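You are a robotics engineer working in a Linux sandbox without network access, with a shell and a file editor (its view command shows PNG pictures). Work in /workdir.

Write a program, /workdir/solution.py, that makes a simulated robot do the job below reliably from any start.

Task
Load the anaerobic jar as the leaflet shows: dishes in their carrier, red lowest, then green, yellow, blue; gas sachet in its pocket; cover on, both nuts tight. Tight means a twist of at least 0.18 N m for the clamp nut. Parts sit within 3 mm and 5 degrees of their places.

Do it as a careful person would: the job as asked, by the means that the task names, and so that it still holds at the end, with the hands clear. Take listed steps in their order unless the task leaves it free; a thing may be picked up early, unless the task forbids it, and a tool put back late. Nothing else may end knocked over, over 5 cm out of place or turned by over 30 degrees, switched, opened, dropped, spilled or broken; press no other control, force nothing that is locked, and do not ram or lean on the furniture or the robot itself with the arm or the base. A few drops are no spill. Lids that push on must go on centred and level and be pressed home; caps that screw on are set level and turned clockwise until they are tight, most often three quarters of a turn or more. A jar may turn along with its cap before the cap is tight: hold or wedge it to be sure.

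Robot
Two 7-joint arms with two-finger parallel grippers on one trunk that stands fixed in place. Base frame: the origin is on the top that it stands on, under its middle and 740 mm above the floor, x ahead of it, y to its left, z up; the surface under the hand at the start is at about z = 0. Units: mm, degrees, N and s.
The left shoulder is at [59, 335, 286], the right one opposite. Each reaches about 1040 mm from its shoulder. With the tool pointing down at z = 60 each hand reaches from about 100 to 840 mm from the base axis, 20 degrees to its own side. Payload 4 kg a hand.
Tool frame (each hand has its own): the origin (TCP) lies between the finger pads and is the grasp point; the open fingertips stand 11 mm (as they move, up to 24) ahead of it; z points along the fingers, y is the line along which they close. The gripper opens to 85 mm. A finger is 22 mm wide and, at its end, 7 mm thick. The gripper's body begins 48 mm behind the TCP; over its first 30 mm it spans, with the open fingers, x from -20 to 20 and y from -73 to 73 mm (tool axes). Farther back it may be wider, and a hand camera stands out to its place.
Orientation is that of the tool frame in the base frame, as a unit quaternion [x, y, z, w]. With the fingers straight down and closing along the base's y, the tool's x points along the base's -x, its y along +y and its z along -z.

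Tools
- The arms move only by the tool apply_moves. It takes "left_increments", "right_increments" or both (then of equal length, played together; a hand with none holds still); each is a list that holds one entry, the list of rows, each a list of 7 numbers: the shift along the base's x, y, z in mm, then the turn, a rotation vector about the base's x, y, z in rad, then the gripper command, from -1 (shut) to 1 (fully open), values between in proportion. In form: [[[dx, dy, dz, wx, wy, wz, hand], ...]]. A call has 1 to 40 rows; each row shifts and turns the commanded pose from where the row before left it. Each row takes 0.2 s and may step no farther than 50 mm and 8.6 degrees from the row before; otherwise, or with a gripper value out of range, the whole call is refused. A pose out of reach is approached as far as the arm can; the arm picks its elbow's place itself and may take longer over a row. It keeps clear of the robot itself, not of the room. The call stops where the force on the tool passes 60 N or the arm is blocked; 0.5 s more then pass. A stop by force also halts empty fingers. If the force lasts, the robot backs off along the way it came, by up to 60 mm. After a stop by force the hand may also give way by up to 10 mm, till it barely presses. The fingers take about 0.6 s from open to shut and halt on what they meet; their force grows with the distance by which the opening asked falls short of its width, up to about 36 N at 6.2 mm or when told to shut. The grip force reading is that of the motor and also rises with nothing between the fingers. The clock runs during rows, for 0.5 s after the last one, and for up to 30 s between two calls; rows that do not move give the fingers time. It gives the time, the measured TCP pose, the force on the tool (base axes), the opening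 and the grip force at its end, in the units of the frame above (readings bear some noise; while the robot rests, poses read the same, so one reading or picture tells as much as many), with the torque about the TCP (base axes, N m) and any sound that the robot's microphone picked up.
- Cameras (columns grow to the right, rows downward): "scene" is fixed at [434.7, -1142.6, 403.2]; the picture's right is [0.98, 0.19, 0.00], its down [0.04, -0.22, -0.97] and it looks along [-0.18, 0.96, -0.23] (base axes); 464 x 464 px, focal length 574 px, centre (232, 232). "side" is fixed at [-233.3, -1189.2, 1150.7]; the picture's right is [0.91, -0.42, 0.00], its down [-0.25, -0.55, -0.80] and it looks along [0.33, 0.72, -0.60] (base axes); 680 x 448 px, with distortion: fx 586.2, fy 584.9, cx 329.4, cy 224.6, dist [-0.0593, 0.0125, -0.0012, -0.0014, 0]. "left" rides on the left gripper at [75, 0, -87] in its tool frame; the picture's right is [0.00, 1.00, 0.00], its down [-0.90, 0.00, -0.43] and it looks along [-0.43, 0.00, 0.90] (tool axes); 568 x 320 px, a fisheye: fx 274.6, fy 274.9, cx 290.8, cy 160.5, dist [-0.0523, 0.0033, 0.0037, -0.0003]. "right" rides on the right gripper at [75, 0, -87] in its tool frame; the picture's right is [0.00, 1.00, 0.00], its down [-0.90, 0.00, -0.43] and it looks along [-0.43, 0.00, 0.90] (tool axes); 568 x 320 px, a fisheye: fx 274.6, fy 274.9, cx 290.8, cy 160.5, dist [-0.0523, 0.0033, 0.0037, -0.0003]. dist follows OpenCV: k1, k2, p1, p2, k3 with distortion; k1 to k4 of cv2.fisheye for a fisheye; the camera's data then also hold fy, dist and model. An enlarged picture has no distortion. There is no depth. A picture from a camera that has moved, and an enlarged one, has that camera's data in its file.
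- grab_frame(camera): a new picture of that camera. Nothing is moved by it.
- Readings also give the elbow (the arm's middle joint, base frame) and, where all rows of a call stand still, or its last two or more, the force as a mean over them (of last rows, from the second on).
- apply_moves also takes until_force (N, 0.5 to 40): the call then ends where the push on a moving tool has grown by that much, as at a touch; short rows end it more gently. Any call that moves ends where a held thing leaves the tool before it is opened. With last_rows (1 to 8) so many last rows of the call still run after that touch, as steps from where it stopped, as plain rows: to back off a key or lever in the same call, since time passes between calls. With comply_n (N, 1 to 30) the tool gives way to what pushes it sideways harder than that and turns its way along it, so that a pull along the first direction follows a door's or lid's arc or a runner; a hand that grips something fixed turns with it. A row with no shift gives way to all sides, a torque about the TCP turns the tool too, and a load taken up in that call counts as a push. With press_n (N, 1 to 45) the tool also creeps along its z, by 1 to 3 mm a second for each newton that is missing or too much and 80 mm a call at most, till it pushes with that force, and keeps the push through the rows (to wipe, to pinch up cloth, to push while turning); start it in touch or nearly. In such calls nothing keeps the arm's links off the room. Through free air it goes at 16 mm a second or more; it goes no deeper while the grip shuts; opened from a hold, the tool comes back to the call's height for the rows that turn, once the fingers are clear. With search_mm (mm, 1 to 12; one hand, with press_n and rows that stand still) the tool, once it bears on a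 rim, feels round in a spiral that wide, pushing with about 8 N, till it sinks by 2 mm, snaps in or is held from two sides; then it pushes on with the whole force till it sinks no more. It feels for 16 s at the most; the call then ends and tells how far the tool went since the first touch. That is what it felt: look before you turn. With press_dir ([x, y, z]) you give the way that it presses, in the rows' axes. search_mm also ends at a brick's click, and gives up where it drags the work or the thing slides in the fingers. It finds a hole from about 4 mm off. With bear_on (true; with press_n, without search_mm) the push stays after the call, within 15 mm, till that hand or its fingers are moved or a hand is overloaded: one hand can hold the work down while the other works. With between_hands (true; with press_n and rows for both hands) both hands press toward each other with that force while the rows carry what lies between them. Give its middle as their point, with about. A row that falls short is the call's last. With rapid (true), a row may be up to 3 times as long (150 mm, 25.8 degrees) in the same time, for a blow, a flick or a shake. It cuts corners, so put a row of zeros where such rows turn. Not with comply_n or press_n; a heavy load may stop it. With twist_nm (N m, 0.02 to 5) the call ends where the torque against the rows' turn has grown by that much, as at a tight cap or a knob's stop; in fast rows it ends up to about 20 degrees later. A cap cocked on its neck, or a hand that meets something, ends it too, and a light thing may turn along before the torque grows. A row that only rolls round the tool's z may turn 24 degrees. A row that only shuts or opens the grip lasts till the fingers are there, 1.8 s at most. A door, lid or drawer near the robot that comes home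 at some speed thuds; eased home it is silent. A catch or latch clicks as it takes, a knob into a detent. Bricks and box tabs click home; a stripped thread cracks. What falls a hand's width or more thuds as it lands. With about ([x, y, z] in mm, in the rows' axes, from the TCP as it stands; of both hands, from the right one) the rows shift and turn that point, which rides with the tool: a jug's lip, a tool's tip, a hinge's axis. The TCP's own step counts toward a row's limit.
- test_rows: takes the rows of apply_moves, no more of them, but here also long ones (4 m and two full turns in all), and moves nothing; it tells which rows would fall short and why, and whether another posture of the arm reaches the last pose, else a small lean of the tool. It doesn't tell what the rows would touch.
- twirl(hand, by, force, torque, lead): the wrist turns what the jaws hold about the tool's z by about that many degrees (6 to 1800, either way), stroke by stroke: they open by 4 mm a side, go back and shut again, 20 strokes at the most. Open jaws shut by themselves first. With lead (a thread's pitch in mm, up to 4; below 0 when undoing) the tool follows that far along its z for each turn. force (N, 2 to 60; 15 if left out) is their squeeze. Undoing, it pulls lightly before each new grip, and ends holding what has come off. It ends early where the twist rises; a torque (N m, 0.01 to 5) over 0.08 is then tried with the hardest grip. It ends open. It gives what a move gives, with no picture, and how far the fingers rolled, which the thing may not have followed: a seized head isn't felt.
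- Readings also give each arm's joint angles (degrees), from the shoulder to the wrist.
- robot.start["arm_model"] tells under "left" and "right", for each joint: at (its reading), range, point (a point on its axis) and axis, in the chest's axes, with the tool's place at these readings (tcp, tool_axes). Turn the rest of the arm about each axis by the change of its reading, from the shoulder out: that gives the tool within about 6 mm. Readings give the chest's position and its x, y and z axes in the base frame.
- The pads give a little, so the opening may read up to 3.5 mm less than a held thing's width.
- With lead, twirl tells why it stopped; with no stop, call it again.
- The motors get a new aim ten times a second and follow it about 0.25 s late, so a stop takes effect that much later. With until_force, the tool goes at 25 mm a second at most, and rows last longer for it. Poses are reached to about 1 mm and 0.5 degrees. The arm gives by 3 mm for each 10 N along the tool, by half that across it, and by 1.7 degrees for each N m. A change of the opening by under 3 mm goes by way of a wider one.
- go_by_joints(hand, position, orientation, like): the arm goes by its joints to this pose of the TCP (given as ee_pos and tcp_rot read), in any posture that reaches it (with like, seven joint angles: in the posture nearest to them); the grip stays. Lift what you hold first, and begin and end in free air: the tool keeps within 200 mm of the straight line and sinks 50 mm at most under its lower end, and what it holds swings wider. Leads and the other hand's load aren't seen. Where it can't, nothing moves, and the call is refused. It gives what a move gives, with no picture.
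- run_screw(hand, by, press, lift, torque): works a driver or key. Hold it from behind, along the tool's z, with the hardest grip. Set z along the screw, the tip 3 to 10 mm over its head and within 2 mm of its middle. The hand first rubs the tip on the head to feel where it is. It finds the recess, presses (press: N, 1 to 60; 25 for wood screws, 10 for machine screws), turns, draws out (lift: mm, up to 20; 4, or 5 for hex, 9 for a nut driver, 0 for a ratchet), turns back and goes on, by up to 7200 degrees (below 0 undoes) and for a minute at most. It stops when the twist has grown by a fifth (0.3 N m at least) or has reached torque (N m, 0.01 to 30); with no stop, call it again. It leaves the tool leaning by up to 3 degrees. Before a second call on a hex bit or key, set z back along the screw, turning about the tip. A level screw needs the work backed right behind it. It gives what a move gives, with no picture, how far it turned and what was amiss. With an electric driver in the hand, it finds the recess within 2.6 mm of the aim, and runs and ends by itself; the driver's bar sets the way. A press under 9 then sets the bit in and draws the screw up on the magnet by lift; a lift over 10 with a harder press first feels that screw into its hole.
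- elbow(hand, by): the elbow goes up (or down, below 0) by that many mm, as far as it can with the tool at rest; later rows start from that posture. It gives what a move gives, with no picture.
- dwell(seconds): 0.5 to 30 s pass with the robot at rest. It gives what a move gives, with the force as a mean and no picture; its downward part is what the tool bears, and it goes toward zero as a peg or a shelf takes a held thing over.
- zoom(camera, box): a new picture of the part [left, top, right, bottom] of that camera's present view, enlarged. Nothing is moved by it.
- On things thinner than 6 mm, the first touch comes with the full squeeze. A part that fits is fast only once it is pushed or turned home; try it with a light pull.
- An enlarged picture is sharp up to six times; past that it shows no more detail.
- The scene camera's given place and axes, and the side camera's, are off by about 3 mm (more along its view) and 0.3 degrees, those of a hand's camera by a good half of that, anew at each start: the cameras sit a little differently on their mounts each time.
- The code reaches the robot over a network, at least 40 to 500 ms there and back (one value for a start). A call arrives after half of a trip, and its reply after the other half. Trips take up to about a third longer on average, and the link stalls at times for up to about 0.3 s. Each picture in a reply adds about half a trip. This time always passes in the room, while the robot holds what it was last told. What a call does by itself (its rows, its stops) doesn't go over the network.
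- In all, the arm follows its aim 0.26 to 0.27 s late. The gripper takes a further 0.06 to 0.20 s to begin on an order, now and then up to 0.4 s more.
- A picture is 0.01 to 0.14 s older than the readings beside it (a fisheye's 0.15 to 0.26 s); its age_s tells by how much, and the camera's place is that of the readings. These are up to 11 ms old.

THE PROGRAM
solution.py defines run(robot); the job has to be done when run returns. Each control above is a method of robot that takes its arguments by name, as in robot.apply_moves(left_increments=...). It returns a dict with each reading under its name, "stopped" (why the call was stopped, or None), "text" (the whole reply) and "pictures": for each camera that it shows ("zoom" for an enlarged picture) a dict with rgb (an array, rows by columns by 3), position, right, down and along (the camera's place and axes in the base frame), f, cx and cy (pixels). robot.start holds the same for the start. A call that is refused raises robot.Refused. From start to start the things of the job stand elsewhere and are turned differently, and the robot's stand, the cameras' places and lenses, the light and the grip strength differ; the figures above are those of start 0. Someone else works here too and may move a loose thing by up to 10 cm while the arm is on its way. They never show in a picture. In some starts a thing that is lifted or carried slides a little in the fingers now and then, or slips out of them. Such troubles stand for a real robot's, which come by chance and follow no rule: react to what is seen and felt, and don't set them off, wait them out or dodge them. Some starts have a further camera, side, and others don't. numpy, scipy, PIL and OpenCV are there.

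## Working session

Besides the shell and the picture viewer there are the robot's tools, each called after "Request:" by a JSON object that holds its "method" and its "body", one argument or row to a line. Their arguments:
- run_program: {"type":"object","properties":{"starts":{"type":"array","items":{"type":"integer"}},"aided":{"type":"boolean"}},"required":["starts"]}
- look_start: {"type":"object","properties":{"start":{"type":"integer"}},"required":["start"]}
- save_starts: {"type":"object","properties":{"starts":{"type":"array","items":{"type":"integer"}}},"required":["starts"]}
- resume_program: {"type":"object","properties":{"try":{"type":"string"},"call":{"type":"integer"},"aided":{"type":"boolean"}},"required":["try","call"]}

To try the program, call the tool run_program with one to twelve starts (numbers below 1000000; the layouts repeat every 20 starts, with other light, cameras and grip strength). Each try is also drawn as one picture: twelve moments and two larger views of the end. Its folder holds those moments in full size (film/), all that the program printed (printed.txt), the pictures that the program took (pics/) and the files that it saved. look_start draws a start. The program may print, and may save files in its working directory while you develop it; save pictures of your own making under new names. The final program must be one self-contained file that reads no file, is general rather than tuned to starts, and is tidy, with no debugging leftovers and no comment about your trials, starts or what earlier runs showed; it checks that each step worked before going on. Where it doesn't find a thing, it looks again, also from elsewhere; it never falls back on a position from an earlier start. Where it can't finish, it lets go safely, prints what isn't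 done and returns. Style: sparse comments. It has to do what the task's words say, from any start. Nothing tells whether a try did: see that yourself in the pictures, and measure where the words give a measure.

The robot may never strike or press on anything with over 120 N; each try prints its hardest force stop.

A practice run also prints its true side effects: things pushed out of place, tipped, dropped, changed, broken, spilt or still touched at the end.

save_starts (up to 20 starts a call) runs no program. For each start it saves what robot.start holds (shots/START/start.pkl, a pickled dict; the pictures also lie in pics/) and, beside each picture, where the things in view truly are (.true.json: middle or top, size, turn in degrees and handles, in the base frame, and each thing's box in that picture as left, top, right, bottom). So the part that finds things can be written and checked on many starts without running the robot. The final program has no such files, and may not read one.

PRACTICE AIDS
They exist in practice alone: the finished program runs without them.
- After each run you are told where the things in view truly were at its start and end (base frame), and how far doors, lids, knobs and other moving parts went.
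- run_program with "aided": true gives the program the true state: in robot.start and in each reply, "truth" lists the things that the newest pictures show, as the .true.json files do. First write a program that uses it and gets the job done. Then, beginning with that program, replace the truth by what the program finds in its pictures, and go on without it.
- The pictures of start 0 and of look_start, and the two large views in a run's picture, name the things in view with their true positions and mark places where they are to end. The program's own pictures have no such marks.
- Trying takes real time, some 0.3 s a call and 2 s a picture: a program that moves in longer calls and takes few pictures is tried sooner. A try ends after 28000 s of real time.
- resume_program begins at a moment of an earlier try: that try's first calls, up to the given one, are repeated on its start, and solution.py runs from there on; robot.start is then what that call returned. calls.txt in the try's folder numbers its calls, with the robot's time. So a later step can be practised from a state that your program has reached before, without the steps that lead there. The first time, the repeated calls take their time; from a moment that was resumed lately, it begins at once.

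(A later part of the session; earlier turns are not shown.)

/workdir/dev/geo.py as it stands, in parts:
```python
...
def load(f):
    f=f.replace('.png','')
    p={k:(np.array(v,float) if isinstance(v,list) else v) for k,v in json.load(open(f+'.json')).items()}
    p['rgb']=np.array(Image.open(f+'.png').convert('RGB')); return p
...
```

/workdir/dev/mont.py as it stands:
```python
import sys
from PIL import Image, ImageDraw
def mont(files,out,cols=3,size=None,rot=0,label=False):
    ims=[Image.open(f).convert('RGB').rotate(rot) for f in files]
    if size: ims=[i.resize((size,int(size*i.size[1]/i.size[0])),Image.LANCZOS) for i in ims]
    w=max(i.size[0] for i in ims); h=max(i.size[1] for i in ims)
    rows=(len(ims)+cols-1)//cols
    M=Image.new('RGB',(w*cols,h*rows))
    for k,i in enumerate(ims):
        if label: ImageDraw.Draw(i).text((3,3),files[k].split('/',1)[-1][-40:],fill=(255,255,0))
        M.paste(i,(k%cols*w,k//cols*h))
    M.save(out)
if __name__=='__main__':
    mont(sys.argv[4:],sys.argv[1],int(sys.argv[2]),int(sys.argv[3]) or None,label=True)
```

View /tmp/m.png

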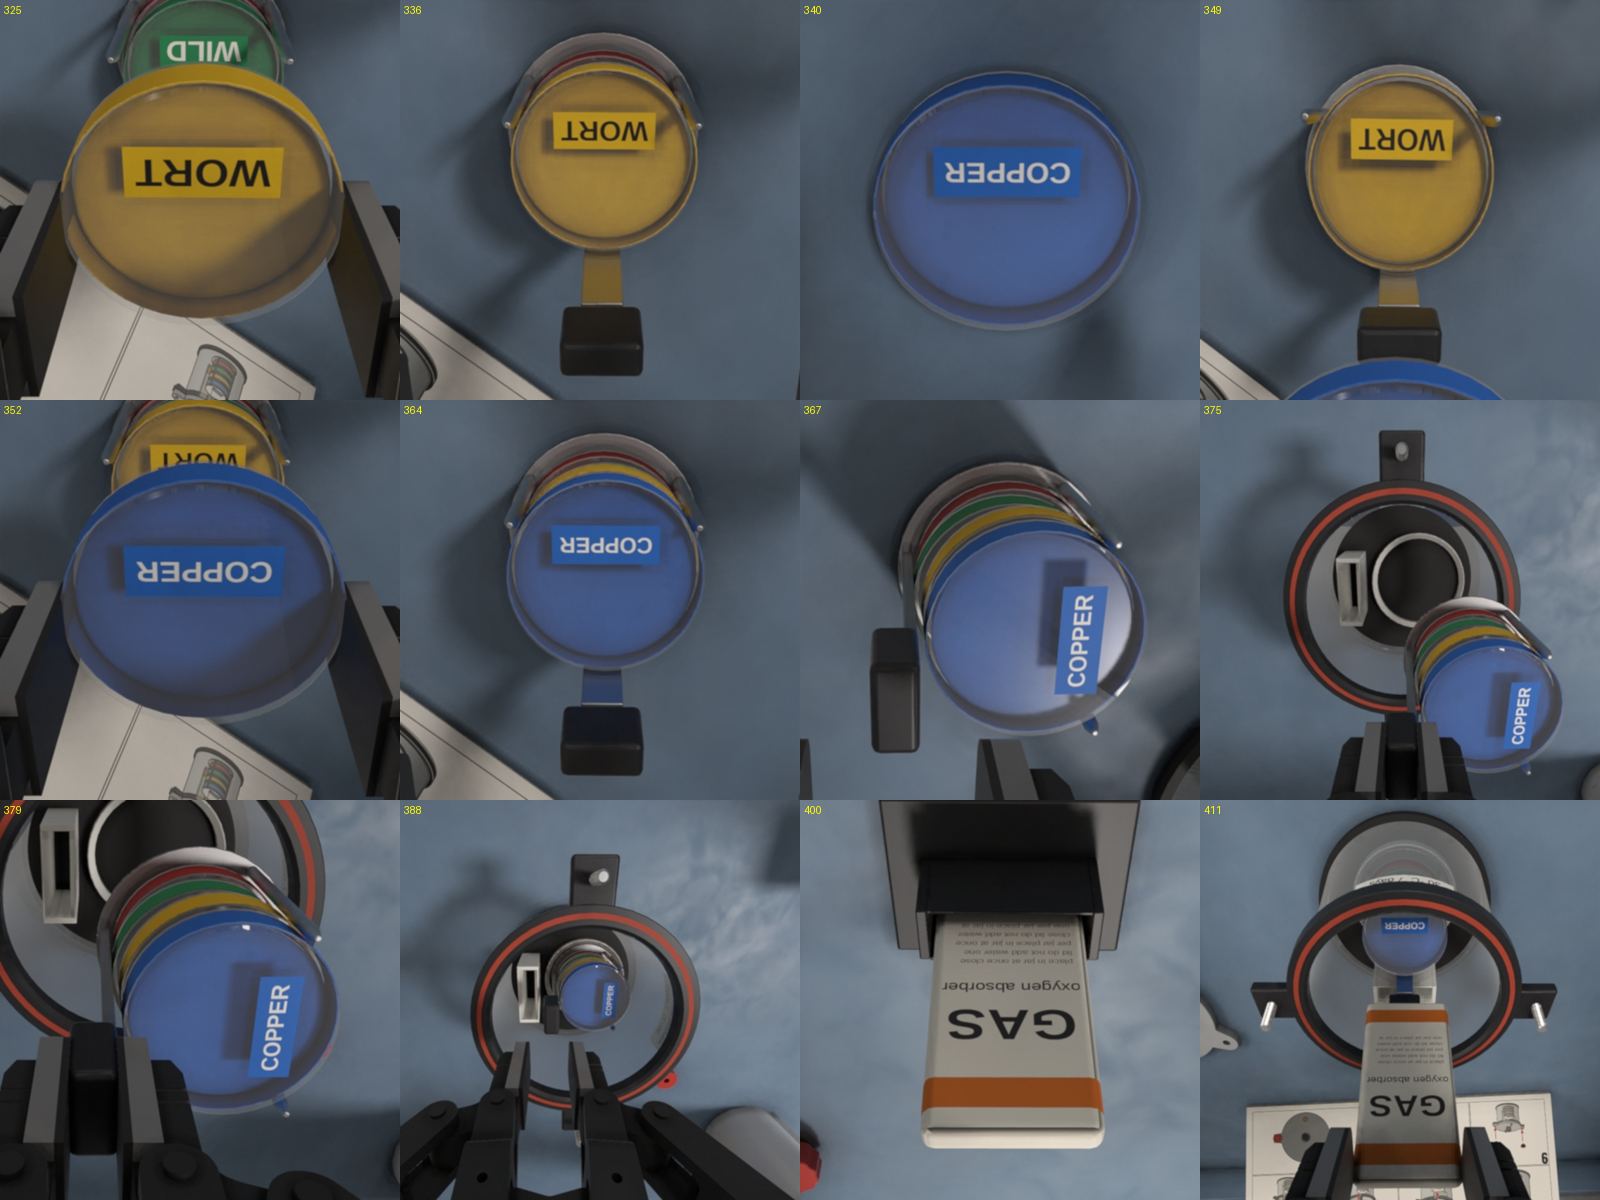

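```bash
cd /workdir; cat dev/parts/60_hands.py
```

```text
# ---------------------------------------------------------------- moving and looking

class Hands:
    """Takes the arms about the bench and finds the parts with their cameras."""

    def __init__(self, robot):
        self.link = Link(robot)
        self.arms = [Arm(self.link, side) for side in ("left", "right")]
        self.scene = Scene(self.arms)
        self.barred = []
        self.surveys, self.charted = 0, False

    def other(self, arm):
        return next(other for other in self.arms if other is not arm)

    def hang(self, arm, pose):
        """How far the hand or its load comes below the TCP."""
        load = self.scene.held_by(arm)
        points = [[0, 0, tip_ahead(0)], *(carry(load.offset, load.kind.solid) if load else [])]
        return -np.min(np.array(points) @ pose[2, :3])

    def above(self, arm, pose, level=CRUISE):
        return at_height(pose, max(pose[2, 3], level + self.hang(arm, pose)))

    def level_at(self, arm, pose):
        """The pose, but leaning as the hand now does if it has a load to keep level."""
        if not self.scene.held_by(arm):
            return pose
        return place(*pose[:3, 3], yaw_of(pose) - yaw_of(arm.pose)) @ place(*-arm.pose[:3, 3]) @ arm.pose

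    def route(self, arm, goal):
        """Poses that lead to the goal clear of the things and of the other arm, or None."""
        obstacles, load, other = self.scene.obstacles(), self.scene.held_by(arm), self.other(arm)
        detours = [[], [arm.drawn_in(arm.pose), arm.drawn_in(goal)],
                   [self.level_at(arm, tool(370, 220 * arm.outward, 0, 180))]]
        if max(arm.pose[2, 3], goal[2, 3]) > CHARTED_HEIGHT:
            detours.pop(0)
        cruise = max([CRUISE, *(part.pose[2, 3] + part.kind.height + 12 for part in self.scene.placed())])
        for level, stops in itertools.product(cruise + np.array([0, 70, 140]), detours):
            marks = [self.above(arm, pose, level) for pose in (arm.pose, *stops, goal)]
            way = [pose for start, end in zip(marks, marks[1:]) for pose in arm.sweep(start, end)]
            room = [clearance(pose, arm.opening, obstacles, load) for pose in way]
            free = min(room) > min(0, room[0] - 1, room[-1] - 1) and (stops is detours[-1] or all(map(arm.leeway, way)))
            if free and (other.is_resting or arm.gap(way, other) > ARMS_APART) and arm.can_follow([*way, goal]):
                return [*way, goal]
        return None

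    def write_off(self, part):
        """Takes the part for fallen; it is looked for again."""
        part.offset, part.holder = place(*part.pose[:2, 3], 0, yaw_of(part.pose)), None
        part.lost = part.handled = True
        for thing in (part, *self.scene.riders(part)):
            thing.seated = False

    def check_load(self, arm):
        load = self.scene.held_by(arm)
        if load and arm.opening < load.grip.width - 6:
            self.write_off(load)
            raise Trouble(f"the {load.name} slipped out of the fingers")

    def go(self, arm, poses, **options):
        stopped = arm.follow(poses, **options)
        self.check_load(arm)
        if stopped:
            raise Trouble(f"the {arm.side} arm met something; {stopped}")

    def glide(self, arm, goal):
        way = self.route(arm, goal)
        if not way:
            self.barred.append((arm, goal))
            raise Trouble(f"the {arm.side} hand has no way there")
        while way:
            arm.raise_elbow(70)
            count = arm.safe_count(way)
            leg, way = way[:count], way[count:]
            self.go(arm, leg, pause=0 if way else 2)

    def rest(self, arm):
        if not arm.is_resting:
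            self.glide(arm, self.level_at(arm, arm.rest))

    def make_way(self, arm):
        """Takes the other arm to rest, after this one if that stands in its way."""
        other = self.other(arm)
        if not (arm.is_resting or other.is_resting or self.route(other, self.level_at(other, other.rest))):
            self.rest(arm)
        self.rest(other)

    def travel(self, arm, goal):
        self.make_way(arm)
        self.glide(arm, goal)
        note(arm.side, "at", arm.pose, "elbow off", np.round(arm.reading("elbow") - arm.posture(goal)[0]), "y", arm.reading("elbow")[1], "roll", round(arm.roll(goal)))  #dev
        if np.linalg.norm(arm.pose[:3, 3] - goal[:3, 3]) > 8 or np.linalg.norm(turn_between(arm.pose, goal)) > 4:
            self.barred.append((arm, goal))
            raise Trouble(f"the {arm.side} arm fell short")

    def viewpoint(self, arm, part, attitude, angle):
        """The pose with this attitude from which the camera has the part at that angle from the tool's axis."""
        middle = carry(part.pose, [0, 0, part.kind.height / 2])
        load, level = self.scene.held_by(arm), max(CRUISE, part.pose[2, 3] + part.kind.height + 15)
        if part is self.scene.jar and self.scene.cover.holder is part:
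            middle, level = middle + [0, 0, 55], 275
        elif part.kind is STUD:
            level = 172
        elif part.kind.radius > 60 and not load:
            level += 45
        pose = self.above(arm, at_height(attitude, 0), level)
        eye, ray = carry(pose, CAMERA_AT), pose[:3, :3] @ [-np.sin(np.radians(angle)), 0, np.cos(np.radians(angle))]
        return place(*(middle - eye - ray * (middle[2] - eye[2]) / ray[2])) @ pose

    def viewpoints(self, part, arms, liked=None):
        """Arms and poses for a look at the part, the handiest first."""
        found = []
        for arm in arms:
            load, start = self.scene.held_by(arm), arm.pose if liked is None else liked
            attitude = start if load else tool(0, 0, 0, yaw_of(start))
            angles = (20, 8, 32) if not load else {COVER: (0,), NUT: (4, 12)}.get(load.kind, (6, 12))
            # A held cover hides the jar's lugs unless its ears run along them.
            yaws = (0, -12, 12, -168, 168, 180) if load is self.scene.cover else range(-180, 180, 30)
            obstacles = self.scene.obstacles(arm)
            for yaw, angle in itertools.product(yaws, angles):
                pose = self.viewpoint(arm, part, place(yaw=yaw) @ attitude, angle)
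                score = rate(arm, pose, arm.opening, obstacles, load)
                if score > 0 and not is_barred(arm, pose, self.barred):
                    effort = abs(yaw) / 700 + abs(angle - angles[0]) / 150 + apart(pose, arm.pose) / 3000
                    found.append((score - effort - 0.1 * arm.is_resting, arm, pose))
        return [(arm, pose) for _, arm, pose in sorted(found, key=lambda entry: -entry[0])]

    def picture(self, arm, box=None, subject=None):
        if box is None:
            picture = self.link.call("grab_frame", camera=arm.side)["pictures"][arm.side]
        else:
            picture = self.link.call("zoom", camera=arm.side, box=box)["pictures"]["zoom"]
        view = View(picture, arm.mount, arm.pose, arm.opening)
        view.index = self.link.shots  #dev
        load = self.scene.held_by(arm)
        if load and load is not subject:
            view.hide(carry(load.pose, load.kind.solid))
        return view

    def close_up(self, arm, part, margin):
        solids = [drum(kind.radius, kind.height) for kind in part.guises] if len(part.guises) > 1 else [part.kind.solid]
        points = carry(part.pose, np.vstack(solids))
        pixels = arm.first_view.project(carry(arm.first_view.tool @ inverse(arm.pose), points))
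        size = np.array(arm.first_view.rgb.shape[1::-1])
        spare = margin * arm.first_view.focal[0] / np.linalg.norm(points.mean(0) - carry(arm.pose, CAMERA_AT))
        half = np.minimum(max(48, np.ptp(pixels, axis=0).max() / 2 + spare), size / 2)
        centre = np.clip((pixels.min(0) + pixels.max(0)) / 2, half, size - half)
        return self.picture(arm, [int(v) for v in (*(centre - half), *(centre + half))], part)

    def match(self, view, part, spread, turned, free=FLAT):
        """Looks for the part in the view near where it should be, and notes its place and how it lies."""
        fits = [(part.pose, 0.0, part.kind)]
        for kind in part.guises:
            edges, most = self.scene.shape(part) if kind is part.kind else kind.edges, min(turned, kind.period / 2)
            yaws = np.arange(-most, most + 0.1, 5 if kind.radius < 60 else 3)
            for start in (part.pose, *search(view, edges, part.pose, spread, yaws, min(2.0, kind.radius / 6))):
                with contextlib.suppress(Trouble):
                    fits.append((*fit([view], edges, start, free, FINE if kind is STUD else COARSE), kind))
        pose, share, kind = max(fits, key=lambda entry: entry[1] * (abs(entry[0][2, 3] - part.pose[2, 3]) < 9))
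        note("match", part.name, "pic", view.index, pose, "share", share, [round(f[1], 2) for f in fits[1:]], part.kinds.index(kind), "was", part.pose)  #dev
        keep(view, part, pose, share)  #dev
        if share < (0.7 if part in self.scene.dishes else 0.55):
            return False
        if kind in (CARRIER, COVER) and part.holder is None and view.is_speckled(carry(pose, drum(kind.radius, 1))):
            return False
        if kind is FLAT_SACHET and part.lost:
            pose = min(pose, pose @ place(yaw=180),
                       key=lambda way: view.sample(view.project(carry(way, SACHET_TITLE))).mean())
        part.kind = kind
        self.scene.note_place(part, pose)
        x, y, _ = np.abs(carry(inverse(pose), view.camera[:3, 3]))
        edge_on = kind is SACHET and y < 0.6 * (x - 15)
        return not edge_on

    def look_for(self, part, arms=None, liked=None, spread=14, turned=180, free=FLAT, sides=3):
        """Goes to look at the part, from other sides too if need be; returns the view that showed it, if any."""
        tried = []
        for arm, pose in self.viewpoints(part, arms or self.arms, liked):
            if len(tried) < sides and all(abs(wrap(yaw_of(pose) - yaw)) > 50 for yaw in tried):
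                tried.append(yaw_of(pose))
                self.travel(arm, pose)
                view = self.close_up(arm, part, spread)
                if self.match(view, part, spread, turned, free):
                    return view
        return None

    def find(self, part, *args, **options):
        view, root = self.look_for(part, *args, **options), part.root()
        if view:
            return view
        if part in self.scene.berths and root not in (part, self.scene.stand) and self.look_for(root, spread=8, turned=6):
            self.write_off(part)
        else:
            root.lost = True
        raise Trouble(f"the {part.name} is not where it was expected")

    def calibrate(self, arm):
        """Finds how the camera sits on the hand from views of the jar at different wrist angles."""
        jar, views = self.scene.jar, []
        options = [pose for _, pose in self.viewpoints(jar, [arm])]
        chosen = options[:1]

        def novelty(pose):
            return min(100, *(abs(wrap(yaw_of(pose) - yaw_of(other))) for other in chosen))

        while options and len(chosen) < 3:
            chosen.append(max(options, key=novelty))
        chosen.sort(key=arm.roll, reverse=bool(arm.roll(arm.pose) > 0))
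        for pose in chosen:
            self.travel(arm, pose)
            view, before = self.close_up(arm, jar, 12), jar.pose
            if self.match(view, jar, 14, 9, LEVEL):
                jar.offset[2, 3] = 0.0
                views = [*views, view] if apart(before, jar.pose) < 8 else [view]
        jar.lost = len(views) < 2
        if jar.lost:
            raise Trouble("the jar is not where it was expected")
        pose, share = fit(views, JAR.edges, jar.pose, ranges=(4, 3, 2, 1.5, 0.8, 0.6), mounts=True)
        note("calibrated", arm.side, arm.mount, pose, share)  #dev
        if share < 0.5:
            arm.mount[:] = 0.0
            raise Trouble(f"the views of the {arm.side} camera do not agree")
        jar.seen_at(pose)
        arm.calibrated = True

    def survey(self):
        """Wide pictures of the whole bench, from other places each time."""
        views, shifted = [], (0, 30, -25)[self.surveys % 3]
        self.surveys += 1
        for arm in sorted(self.arms, key=lambda arm: -apart(arm.pose, arm.rest)):
            if not self.scene.held_by(arm):
                arm.ask_opening(FULL_OPENING)
            for x, y, yaw in ((290, 330, 90), (380, 350, 180), (400, 120, 180), (400, 190, -90)):
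                self.travel(arm, self.level_at(arm, tool(x + shifted, y * arm.outward, 400, yaw * arm.outward)))
                views.append(self.picture(arm))
        return Chart(views)

    def guesses(self, chart, part):
        """Places on the bench where the part may stand, the likeliest first."""
        last = part.offset
        others = [other for other in self.scene.placed() if other.holder is None and other is not part and not other.lost]
        found = [(score * (1.0 if last is None or apart(last, pose) < 160 else 0.5), pose)
                 for signs in self.scene.signs(part) for score, pose in chart.candidates(*signs)
                 if all(apart(pose, other.pose) > 0.7 * other.kind.radius + 8 for other in others)]
        note("guesses", part.name, [(round(s, 2), p[:2, 3].tolist()) for s, p in sorted(found, key=lambda e: -e[0])[:5]])  #dev
        places = []
        for _, pose in sorted(found, key=lambda entry: -entry[0]):
            if all(apart(pose, other) > 8 for other in places):
                places.append(pose)
        return places[:2 + len(part.guises)]

    def on_cover(self, chart, nut):
        """Places on the closed jar where a fallen nut may lie."""
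        jar = self.scene.jar
        if nut not in self.scene.nuts or not self.scene.cover.seated:
            return []
        spots = [raised(pose, NUT_SEAT) for _, pose in chart.candidates(NUT.signs[:1], NUT_SEAT)]
        return [(jar, inverse(jar.pose) @ spot) for spot in spots if apart(spot, jar.pose) < 95
                and all(apart(spot, other.pose) > 15 for other in self.scene.nuts if other is not nut)][:2]

    def take_stock(self):
        """Looks for fallen parts in their seats, then for whatever is still missing all over the bench."""
        scene = self.scene
        for part in (part for part in scene.parts if part.lost):
            near = [(holder, seat) for holder, seat in scene.perches(part) if apart(holder.pose @ seat, part.pose) < 25]
            self.confirm(part, near)
        if not self.charted or any(part.lost for part in scene.parts):
            self.search_bench()
        missing = [part.name for part in scene.parts if part.lost]
        if scene.stand.lost and scene.stand.offset is not None and all(arm.calibrated for arm in self.arms):
            scene.stand.lost = False
            self.write_off(scene.sachet)
        if missing:
            raise Trouble(f"not found: {', '.join(missing)}")

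    def search_bench(self):
        scene, chart, options = self.scene, self.survey(), {}
        for part in (part for part in scene.parts if part.holder is None):
            places = self.guesses(chart, part)
            if part is scene.stand and not scene.riders(part):
                part.offset = next((pose for pose in places if 15 < apart(pose, part.pose) < 130), part.offset)
            elif part.lost or not any(apart(pose, part.pose) < 12 for pose in places):
                options[part] = [(None, pose) for pose in (*places, part.offset) if pose is not None], part.offset
                part.offset, part.lost = next(iter(places), part.offset), False
        scene.surroundings = chart.surroundings(scene.placed())
        for part in options:
            part.lost = True
        while options:
            here = max(self.arms, key=lambda arm: apart(arm.pose, arm.rest)).pose
            part = min(options, key=lambda part: 0 if part is scene.jar or part.offset is None else apart(part.offset, here))
            places, part.offset = options.pop(part)
            self.confirm(part, self.on_cover(chart, part) + places + scene.perches(part))
        scene.surroundings, self.charted = chart.surroundings(scene.placed()), True

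    def confirm(self, part, places):
        """Looks for a lost part at each holder and offset until it is found."""
        scene, last = self.scene, part.offset
        arms = [arm for arm in self.arms if not scene.held_by(arm)]
        lead = part if part is scene.jar else [part, *scene.riders(part)][-1]
        for part.holder, part.offset in places:
            free = FLAT if all(arm.calibrated for arm in arms) and part.holder is None else LEVEL
            try:
                if not self.look_for(lead, arms, free=free):
                    continue
                if lead in scene.dishes and lead is not part and not self.look_for(part, arms, spread=4, turned=60):
                    continue
            except Trouble:
                continue
            for thing in (part, *scene.riders(scene.stand)):
                thing.offset[2, 3] = {None: 0.0, scene.stand: SACHET_FOOT}.get(thing.holder, thing.offset[2, 3])
            part.lost = any(other is not part and other.holder is part.holder and not other.lost
                            and np.linalg.norm((other.pose - part.pose)[:3, 3]) < 12 for other in scene.placed())
            if not part.lost:
                return
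        part.holder, part.offset = None, last
```

```bash
cd /workdir/runs/038_start108; python3 /workdir/dev/mont.py /tmp/m.png 3 520 pics/{388,411,416,426,433,442}_zoom.png; python3 /workdir/dev/mont.py /tmp/m2.png 4 400 pics/{445,460,473,483,487,494,505,574,584,587,591,604}_zoom.png
```

```text
(no output)
```

View /tmp/m.png

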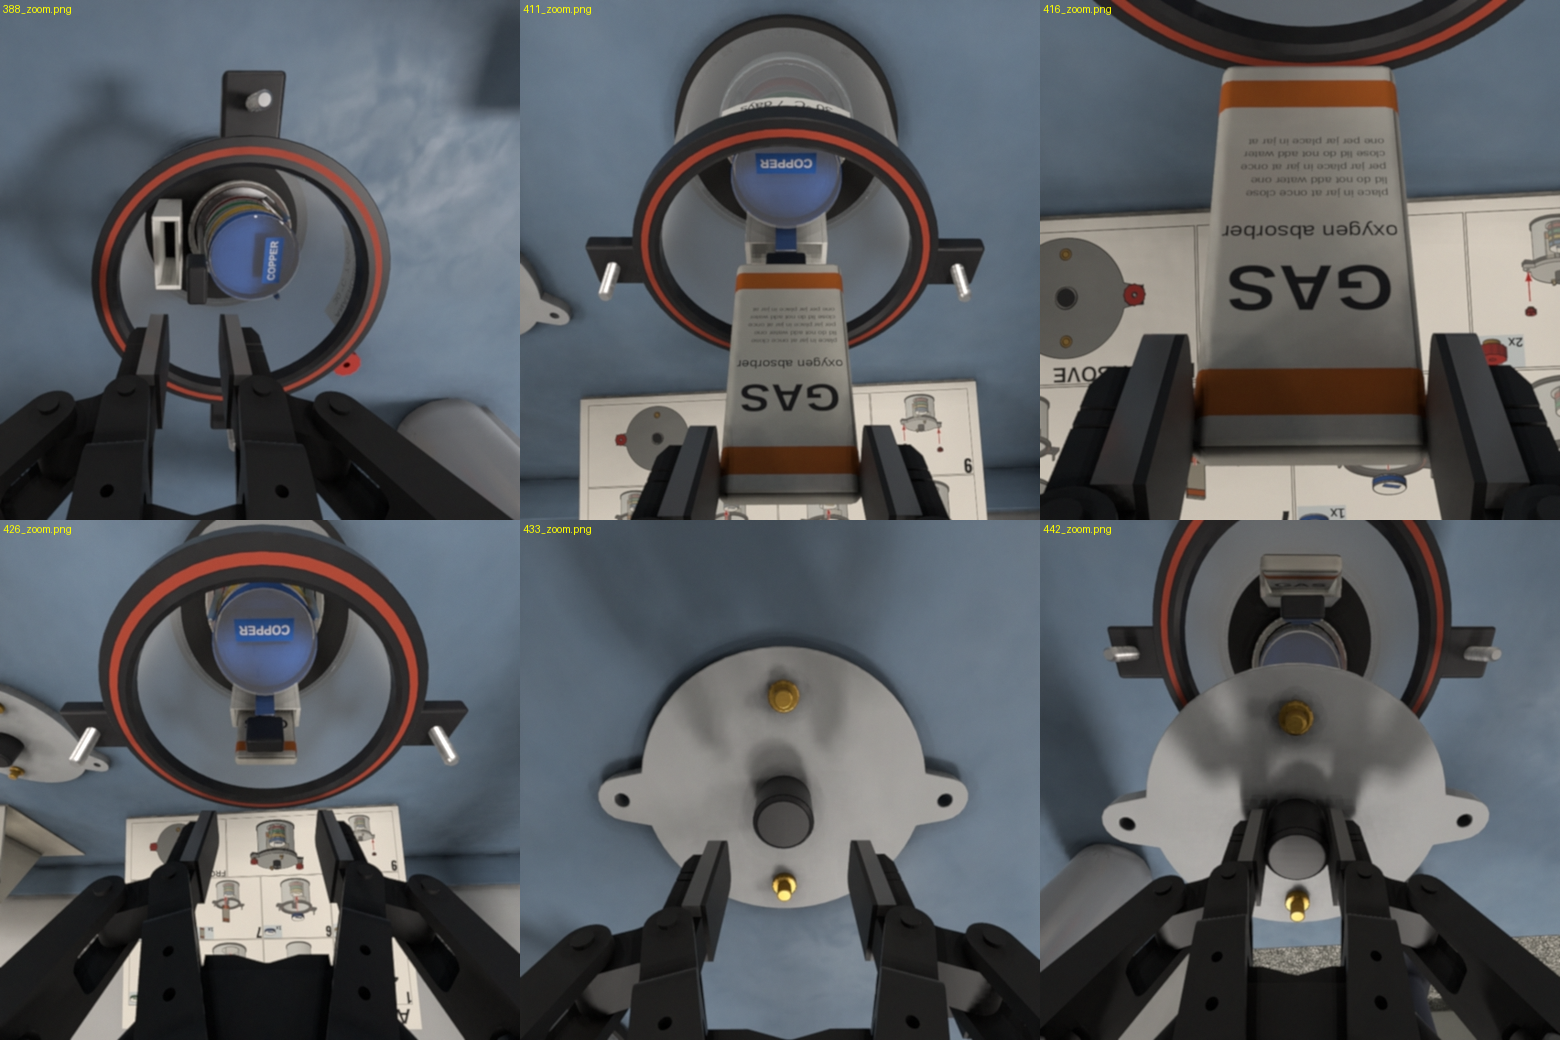

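View /tmp/m2.png

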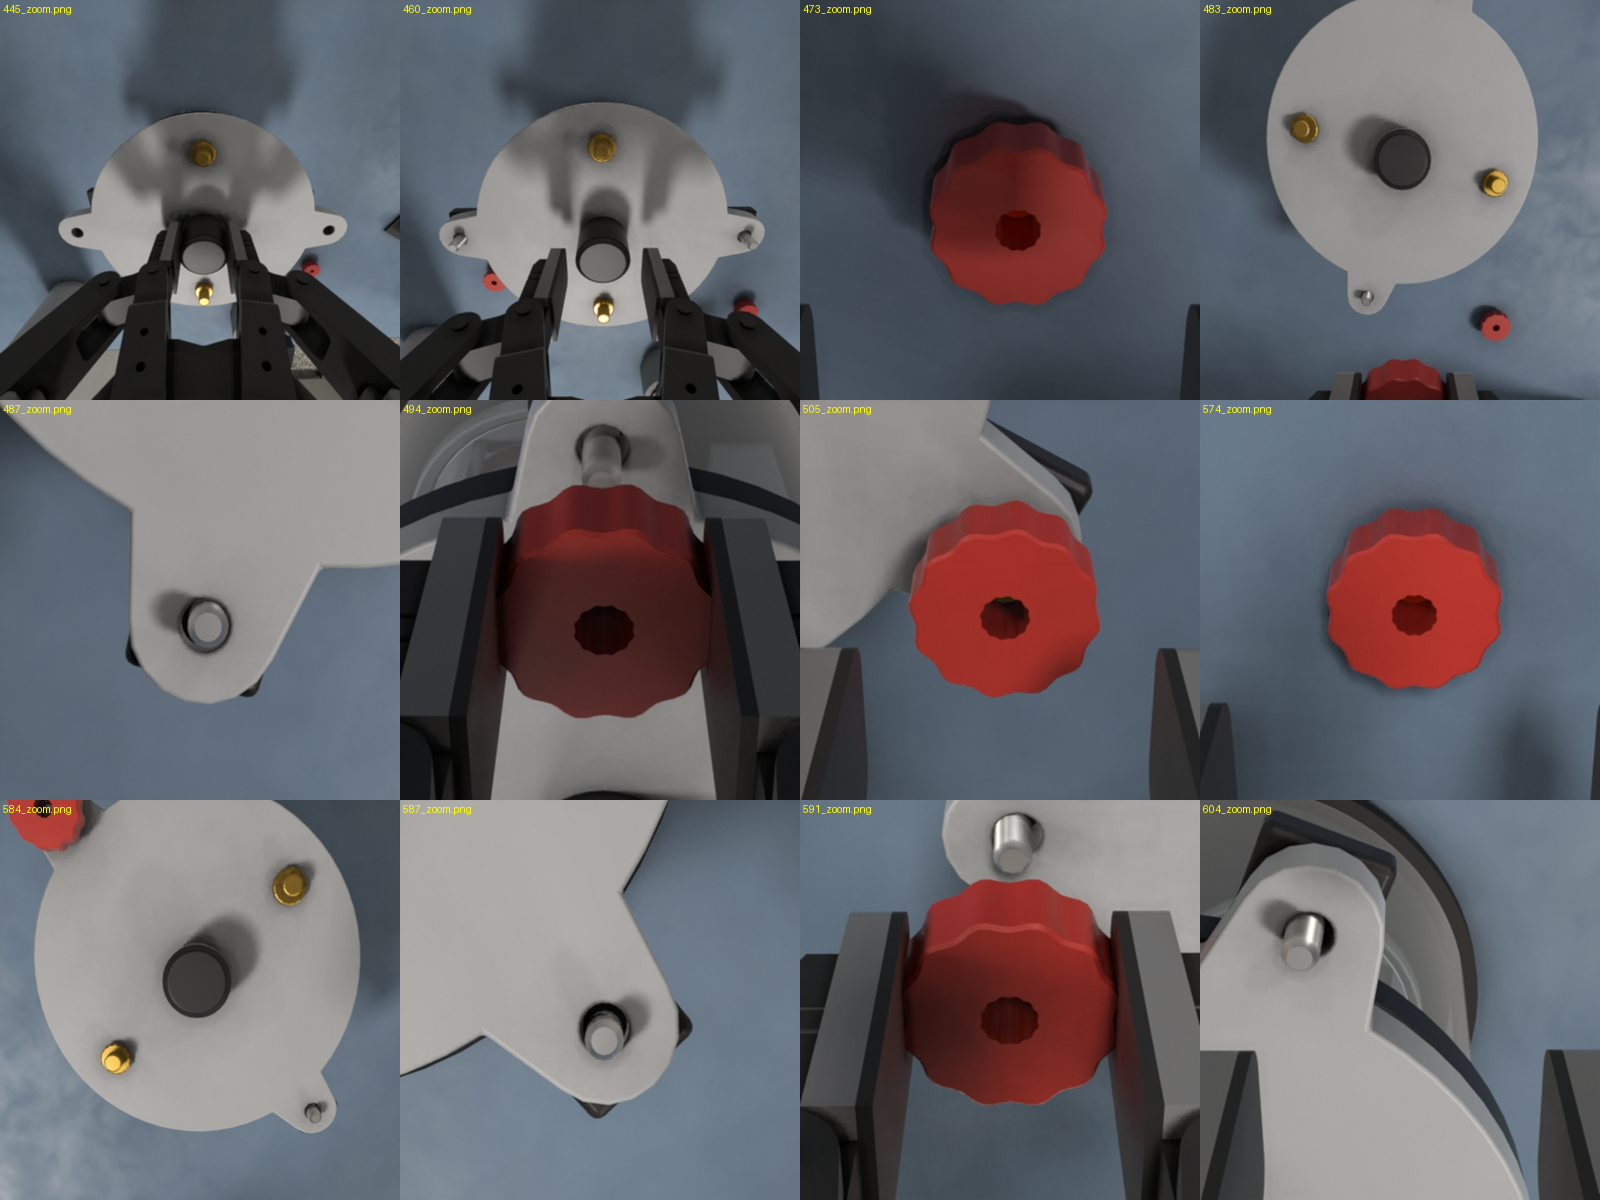

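```bash
cd /workdir/runs/038_start108; python3 - <<'E'
import os,re,json
pics=sorted([int(f[:-9]) for f in os.listdir('pics') if f.endswith('_zoom.png')])
calls=[l.split() for l in open('calls.txt')]
z=[c for c in calls if c[3]=='zoom']
print(len(pics),len(z))
m=dict(zip(pics,z))
for p in pics:
    if 480<p<630: print(p,m[p],json.load(open(f'pics/{p:03d}_zoom.json'))['position'])
a=int(m[587][0]); b=int(m[608][0])
for c in calls[a-1:b]: print(c)
print()
a=int(m[494][0]); b=int(m[505][0])
for c in calls[a-1:b]: print(c)
E
```

```text
95 95
483 ['434', '665.7', 's', 'zoom'] [305.4, 67.6, 387.7]
487 ['438', '670.1', 's', 'zoom'] [308.5, 158.4, 284.6]
494 ['445', '679.1', 's', 'zoom'] [308.2, 244.7, 276.5]
505 ['455', '697.1', 's', 'zoom'] [237.7, 137.5, 286.3]
574 ['521', '841.7', 's', 'zoom'] [112.5, 208.2, 163.4]
584 ['530', '856.6', 's', 'zoom'] [315.7, 99.9, 386.9]
587 ['533', '859.8', 's', 'zoom'] [300.4, 14.3, 285.9]
591 ['537', '865.8', 's', 'zoom'] [218.0, 12.1, 277.7]
604 ['550', '886.2', 's', 'zoom'] [323.8, -62.0, 285.6]
608 ['554', '890.9', 's', 'zoom'] [331.5, -22.3, 277.7]
611 ['557', '894.5', 's', 'zoom'] [336.7, 26.6, 276.4]
615 ['561', '900.4', 's', 'zoom'] [251.1, 33.4, 278.9]
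619 ['564', '903.9', 's', 'zoom'] [223.1, 146.3, 384.8]
622 ['567', '907.4', 's', 'zoom'] [267.3, 36.6, 275.6]
625 ['570', '911.9', 's', 'zoom'] [312.7, 58.4, 275.7]
628 ['573', '916.2', 's', 'zoom'] [351.6, 30.8, 276.1]
['533', '859.8', 's', 'zoom']
['534', '860.2', 's', 'test_rows']
['535', '863.5', 's', 'apply_moves']
['536', '865.6', 's', 'apply_moves']
['537', '865.8', 's', 'zoom']
['538', '866.8', 's', 'apply_moves']
['539', '868.1', 's', 'apply_moves']
['540', '869.4', 's', 'apply_moves']
['541', '870.3', 's', 'apply_moves']
['542', '871.2', 's', 'apply_moves']
['543', '872.1', 's', 'apply_moves']
['544', '873.0', 's', 'apply_moves']
['545', '874.8', 's', 'apply_moves']
['546', '881.5', 's', 'apply_moves']
['547', '882.6', 's', 'apply_moves']
['548', '884.1', 's', 'apply_moves']
['549', '886.0', 's', 'apply_moves']
['550', '886.2', 's', 'zoom']
['551', '886.7', 's', 'test_rows']
['552', '888.4', 's', 'elbow']
['553', '890.7', 's', 'apply_moves']
['554', '890.9', 's', 'zoom']

['445', '679.1', 's', 'zoom']
['446', '680.2', 's', 'apply_moves']
['447', '681.5', 's', 'apply_moves']
['448', '682.8', 's', 'apply_moves']
['449', '683.7', 's', 'apply_moves']
['450', '685.5', 's', 'apply_moves']
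['451', '692.2', 's', 'apply_moves']
['452', '693.5', 's', 'apply_moves']
['453', '695.1', 's', 'apply_moves']
['454', '697.0', 's', 'apply_moves']
['455', '697.1', 's', 'zoom']
```

```bash
cd /workdir; cat dev/parts/30_parts.py; cat dev/build_dev.sh; cat dev/caps.py
```

```text
# ---------------------------------------------------------------- the parts

STUD_X, STUD_TOP, RIM, SEAT_Y, POCKET_Y, JAR_FLOOR = 83.0, 138.0, 118.0, -14.2, 39.0, 8.0
DISH_RADIUS, DISH_HEIGHT, TRAY, SACHET_FOOT, COVER_PLATE = 28.5, 15.0, 3.0, 5.0, 9.0
YELLOWER = np.array([0.5, 0.0, -0.5])
TINTS = {"red": (0.7, -0.35, -0.35), "green": (-0.6, 0.7, -0.1), "yellow": (0.4, 0.3, -0.7), "blue": (-0.65, -0.05, 0.7)}


def jar_edges(eye, seat=True, pocket=True):
    studs = np.vstack([flanks(np.array([x, 0.0]), 3.0, 122, STUD_TOP - 1.5, eye) for x in (STUD_X, -STUD_X)])
    lug = np.vstack([line((74, 12, 115.5), (92, 12, 115.5), (0, 1, 0)), line((74, -12, 115.5), (92, -12, 115.5), (0, -1, 0)),
                     line((94, -10, 115.5), (94, 10, 115.5), (1, 0, 0))])
    inside = [arc(39.4, 13.5, (0, SEAT_Y))] * seat + [rectangle(-25, 25, 30.5, 47.6, 60)] * pocket
    return marked((arc(64.9, RIM, spacing=5), REDDER), (arc(67.8, RIM, spacing=5), -REDDER),
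                  (outline(half_turned(lug), 110, eye), LIGHTER), (studs, ANY),
                  *[(far_side(edges, eye), DARKER) for edges in inside])


def cover_edges(eye, ears=(STUD_X, -STUD_X)):
    groups = [(half_turned(arc(72, COVER_PLATE, start=16, end=164, spacing=4)), ANY),
              (far_side(arc(13.9, 34, spacing=2.5), eye), LIGHTER),
              (near_side(half_turned(arc(6.7, 11.5, (0, 52), spacing=1.5)), eye), -YELLOWER)]
    for x in ears:
        heading = 0 if x > 0 else 180
        groups += [(arc(11.8, COVER_PLATE, (x, 0), heading - 75, heading + 75, 1.5), ANY),
                   (near_side(arc(3.8, COVER_PLATE, (x, 0), spacing=1), eye), LIGHTER)]
    return marked(*groups)


def carrier_edges(eye):
    rods = np.vstack([flanks(np.array([x, -18.0]), 1.95, 10, 62, eye) for x in (26, -26)])
    return marked((arc(33.9, 2.5, start=110, end=430), ANY), (rods, ANY),
                  (outline(rectangle(-10.6, 10.6, 29.7, 40.6, 99, 2, 1), 79.5, eye), LIGHTER))


def dish_edges(tint, labelled, eye):
    band, rise = arc(28.45, 12.05, spacing=2.5), unit(eye)[2]
    groups = [(outline(band, 3.2, eye), -tint)]
    if rise > 0.3:
        groups.append((near_side(band, eye)[::2], ANY))
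    if rise < -0.3:
        groups.append((arc(26.6, 0.8, spacing=1.5), -tint))
    if labelled:
        groups.append((rectangle(-15, 15, -16.5, -5.5, 15.4, 1, 1.3), -tint))
    return marked(*groups)


def sachet_edges(eye, lowest=0.0):
    face = 3.3 * np.sign(eye[1])
    bands = [line((-16, face, z), (16, face, z), (0, 0, way)) for z, way in ((88.7, 1), (80, -1), (15.2, 1), (6.55, -1))
             if z > lowest and abs(eye[1]) > 15]
    sides = [flanks(np.array(corner), 2.0, max(lowest, 4), 90, eye)
             for corner in itertools.product((17.9, -17.9), (1.05, -1.05))]
    sides = [side[(side[:, 3:5] * corner >= 0).all(1)] for side, corner in zip(sides, itertools.product((1, -1), (1, -1)))]
    ends = outline(rectangle(-19.5, 19.5, -3.55, 3.55, 94.7, 2, 1), 1.2, eye)
    return marked((ends[ends[:, 2] > lowest], ANY), (np.vstack(sides), ANY), *[(band, -YELLOWER) for band in bands])


def nut_edges(eye):
    angles = np.radians(np.arange(25) * 15)
    corners = np.column_stack([np.cos(angles), np.sin(angles)]) * np.where(np.arange(25) % 2, 12.55, 13.65)[:, None]
    star = np.vstack([line((*a, 16.3), (*b, 16.3), (b[1] - a[1], a[0] - b[0], 0), 1.2)
                      for a, b in zip(corners, corners[1:])])
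    groups, rise = [(outline(star, 6.1, eye), -REDDER)], unit(eye - [0, 0, 8])[2]
    if rise > 0.45:
        groups.append((arc(3.37, 16.8, spacing=0.7), LIGHTER))
    if abs(rise) < 0.7:
        groups.append((flanks(np.zeros(2), 13.4, 7, 15.5, eye, 0.8), -REDDER))
    if rise < 0.3:
        boss = arc(7.7, 0.1, spacing=1.2)
        groups += [(boss, ANY), (arc(4.3, 0, spacing=0.9), LIGHTER)] if rise < -0.3 else [(near_side(boss, eye), ANY)]
    return marked(*groups)


def stud_edges(eye):
    sides = [flanks(np.zeros(2), 2.97, 1, 8.5, eye, 1.0)] if np.hypot(*eye[:2]) > 12 else []
    return marked((np.vstack([*sides, arc(1.96, 10.5, spacing=0.6), far_side(arc(2.97, 9, spacing=0.6), eye)]), ANY))


def moved_edges(shape, offset, eye):
    edges = shape(carry(inverse(offset), eye))
    edges[:, :9] = (edges[:, :9].reshape(-1, 3, 3) @ offset[:3, :3].T).reshape(-1, 9)
    edges[:, :3] += offset[:3, 3]
    return edges


def past_stack(edges, top, eye):
    """The edges that a stack of dishes of this height does not hide."""
    points = edges[:, :3]
    shares = np.clip((top - points[:, 2:]) / (eye[2] - points[:, 2:]), 0, 1) * np.linspace(0.1, 1, 8)
    rays = points[:, None, :2] + shares[..., None] * (eye - points)[:, None, :2]
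    return edges[(np.linalg.norm(rays, axis=2) > DISH_RADIUS + 0.5).all(1)]


def drum(radius, top, centre=(0, 0), inner=0.0):
    """Points on the side and the top of an upright cylinder or tube."""
    side = [arc(radius, z, centre, spacing=7)[:, :3] for z in np.arange(top, 0, -12)]
    return np.vstack(side + [arc(r, top, centre, spacing=7)[:, :3] for r in np.arange(inner, radius, 10)])


def block(half_x, y0, y1, z0, z1):
    return box_points((-half_x, y0, z0), (half_x, y1, z1), 8)


class Grip:
    """The tool's pose on a part, from the point where the fingertips come to lie."""

    def __init__(self, tips, yaw, pitch, width, cost=0.0):
        x, y, z = tips
        lift = 11 * abs(np.sin(np.radians(pitch))) if z < 10 else 0.0
        self.pose = tool(x, y, z + lift, yaw, pitch) @ place(z=-tip_ahead(width))
        self.width, self.pitch, self.cost = width, pitch, cost + abs(pitch) / 150

    def moved(self, by):
        grip = copy.copy(self)
        grip.pose = by @ self.pose
        return grip


class Kind:
    """A sort of part.

    edges: what close pictures show of it; solid: points on its surface; period: the turn after which it
    looks the same; signs: rings (shade, z, inner and outer radius, bad and good share) that wide pictures show.
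    """

    lie = np.eye(4)

    def __init__(self, edges, solid, period, signs=(), grips=()):
        self.edges, self.solid, self.period, self.signs, self.grips = edges, np.vstack(solid), period, signs, grips
        self.radius, self.height = np.linalg.norm(self.solid[:, :2], axis=1).max(), self.solid[:, 2].max()


class Fallen(Kind):
    """A sort of part that has tumbled to the pose lie; a quarter turn about y leaves it as the kind righted.

    For that turn the fingers reach to tips_x and down to tips_z.
    """

    def __init__(self, upright, lie, righted, period, signs, width, tips_x, tips_z=1.5):
        grips = [Grip((0, 0, tips_z), yaw, pitch, width) for yaw in (0, 180) for pitch in PITCHES]
        edges = functools.partial(moved_edges, upright.edges, lie)
        super().__init__(edges, [carry(lie, upright.solid)], period, signs, grips)
        self.lie, self.righted, self.quarter = lie, righted, lie @ inverse(righted.lie)
        self.tipping = [Grip((tips_x + 11 * np.cos(np.radians(pitch)), 0, tips_z), yaw, pitch, width, -0.3)
                        for yaw, pitch in ((0, 55), (180, -35))]


def round_grips(yaws, z, width, cost=0.0):
    """Grips on a round part; the more the fingers lean, the farther they reach past its middle."""
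    return [Grip(carry(place(yaw=yaw), (-pitch / 6, 0, z)), yaw, pitch, width, cost)
            for yaw in yaws for pitch in (*PITCHES, 42, -42)]


PITCHES = (0, 14, -14, 28, -28)
STUDS = [(STUD_X, 0), (-STUD_X, 0)]
JAR = Kind(jar_edges, [drum(72, RIM, inner=58), *[drum(13, 116, at) for at in STUDS],
                       *[drum(3, STUD_TOP, at) for at in STUDS]], 360,
           [("red", RIM, 64, 69, 0.05, 0.5), ("red", RIM, 50, 58, 0.25, 0), ("plain", JAR_FLOOR, 0, 55, 0, 0.5)])
CARRIER = Kind(carrier_edges, [drum(34, TRAY), drum(1.8, 65, (26, -17.8)), drum(1.8, 65, (-26, -17.8)),
                               block(6, 29.5, 32.5, 0, 80), block(10.5, 29.7, 40.4, 80, 100)], 360,
               [("plain", TRAY, 0, 32, 0.3, 1), ("dark", TRAY, 0, 30, 0.9, 0.2), ("bench", 0, 39, 47, 0.2, 0.9),
                ("dark", 92, 29, 41, -0.02, 0.06)],
               [Grip((0, 35, 82), yaw, pitch, 11) for yaw in (0, 180) for pitch in PITCHES]
               + [Grip((0, 35, 82), yaw, pitch, 21, 0.45) for yaw in (90, -90) for pitch in PITCHES])
DISH_GRIPS = [Grip((0, 6, 4), yaw, 0, 57) for yaw in (90, -90)] + round_grips(range(0, 360, 30), 4, 57, 0.05)
SACHET = Kind(sachet_edges, [block(20, -4, 4, 0, 95)], 180,
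              [("bench", 70, 0, 6, 0.7, 0.1), ("bench", 25, 0, 6, 0.7, 0.1), ("bench", 0, 26, 40, 0.3, 0.8)],
              [Grip((0, -6, 83), yaw, pitch, 40) for yaw in (90, -90) for pitch in PITCHES])
FLAT_SACHET = Fallen(SACHET, place(-47.5, 0, 3.8) @ turn([0, 90, 0]) @ place(yaw=90), SACHET, 360,
                     [("bench", 8, 0, 18, 0.5, 0.05), ("bench", 8, 28, 44, 0.95, 0.65), ("bench", 8, 53, 62, 0.6, 0.95)],
                     width=40, tips_x=12)
SACHET_TITLE = box_points((19, -12, 8), (27, 12, 8), 1)
STAND = Kind(None, [block(35, -25, 25, 0, 4), block(26, -10, 10, 4, 30)], 180,
             [("dark", 4, 0, 28, 0.1, 0.7), ("bench", 0, 48, 58, 0.2, 0.9)])
COVER = Kind(cover_edges, [drum(72, COVER_PLATE), drum(14, 36), drum(7, 21, (0, 52)), drum(7, 21, (0, -52)),
                           *[drum(12, COVER_PLATE, at) for at in STUDS]], 180,
             [("plain", COVER_PLATE, 20, 68, 0.4, 1), ("dark", 30, 0, 12, 0, 0.7), ("bench", COVER_PLATE, 80, 90, 0, 0.9)],
             [Grip((0, 0, 14), side + off, pitch, 28, abs(off) / 300) for side in (90, -90) for off in (0, 25, -25)
              for pitch in PITCHES[:3]])
STUD = Kind(stud_edges, [drum(3, 11)], 360)
NUT = Kind(nut_edges, [drum(13, 17)], 30, [("red", 15, 0, 12, 0.1, 0.9), ("bench", 15, 19, 28, 0.1, 0.8)],
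           round_grips(range(15, 360, 30), 6, 25))
NUT_ON_SIDE = Fallen(NUT, place(-8.4, 0, 12.6) @ turn([0, 90, 0]) @ place(yaw=15), NUT, 360, NUT.signs, 25, -6.9)
NUT_ON_HEAD = Fallen(NUT, place(z=16.5) @ turn([0, 180, 0]) @ place(yaw=15), NUT_ON_SIDE, 30, NUT.signs, 25, -11.5)
NUT_SEAT, NUT_GRIP, NUT_OPENING, LAST_STROKE = RIM + COVER_PLATE, NUT.grips[0].pose[2, 3], 36.0, 80.0


def dish_kinds(colour):
    """A dish upright, on its edge and on its head."""
    signs = [(colour, 13, 0, 27, 0.03, 0.9), ("bench", 13, 36, 44, 0.1, 0.9)]
    upright, plain = (Kind(functools.partial(dish_edges, np.array(TINTS[colour]), labelled),
                           [drum(DISH_RADIUS, DISH_HEIGHT)], 360, signs, DISH_GRIPS) for labelled in (True, False))
    on_edge = Fallen(plain, place(-DISH_HEIGHT / 2, 0, DISH_RADIUS) @ turn([0, 90, 0]), upright, 360, signs, 57, -6, 22)
    return upright, on_edge, Fallen(plain, place(z=DISH_HEIGHT) @ turn([0, 180, 0]), on_edge, 30, signs, 57, -14)


class Part:
    """A thing of the job; it rides with its holder, which is another part, an arm or None for the bench."""

    def __init__(self, name, *kinds):
        self.name, self.kinds, self.kind, self.holder, self.offset = name, kinds, kinds[0], None, None
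        self.grip, self.lost, self.seated, self.handled, self.failures = None, True, False, False, 0

    @property
    def guises(self):
        """The ways that it may lie."""
        return self.kinds if self.lost and self.handled else [self.kind]

    @property
    def pose(self):
        return self.offset if self.holder is None else self.holder.pose @ self.offset

    def seen_at(self, pose):
        self.offset = pose if self.holder is None else inverse(self.holder.pose) @ pose

    def pass_to(self, holder):
        pose, self.holder = self.pose, holder
        self.seen_at(pose)

    def rides_on(self, other):
        return self is other or self.holder is other or (isinstance(self.holder, Part) and self.holder.rides_on(other))

    def root(self):
        return self.holder.root() if isinstance(self.holder, Part) else self

    def twins(self, pose):
        return [pose @ place(yaw=yaw) for yaw in range(0, 360, self.kind.period)]


class Berth:
    """Where a part belongs: its seats in the receiver, and how far above them its guides begin."""

    def __init__(self, part, receiver, seats, grips, mouth, push):
        self.part, self.receiver, self.seats, self.grips, self.mouth, self.push = part, receiver, seats, grips, mouth, push

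    def miss(self):
        """The part's pose against the nearest seat."""
        return min((inverse(seat) @ self.part.offset for seat in self.seats), key=lambda pose: np.linalg.norm(pose[:3, 3]))

    def is_met(self):
        miss = self.miss()
        note("seated", self.part.name, miss)  #dev
        return bool(np.linalg.norm(miss[:2, 3]) < 2.8 and abs(wrap(yaw_of(miss), self.part.kind.period)) < 4.5)


#!/bin/bash
cd /workdir/dev
cat parts/*.py devrun.py "$@" > ../solution.py
python3 -m py_compile ../solution.py
MOST_TROUBLES,MOST_REPEATS=9,4
```

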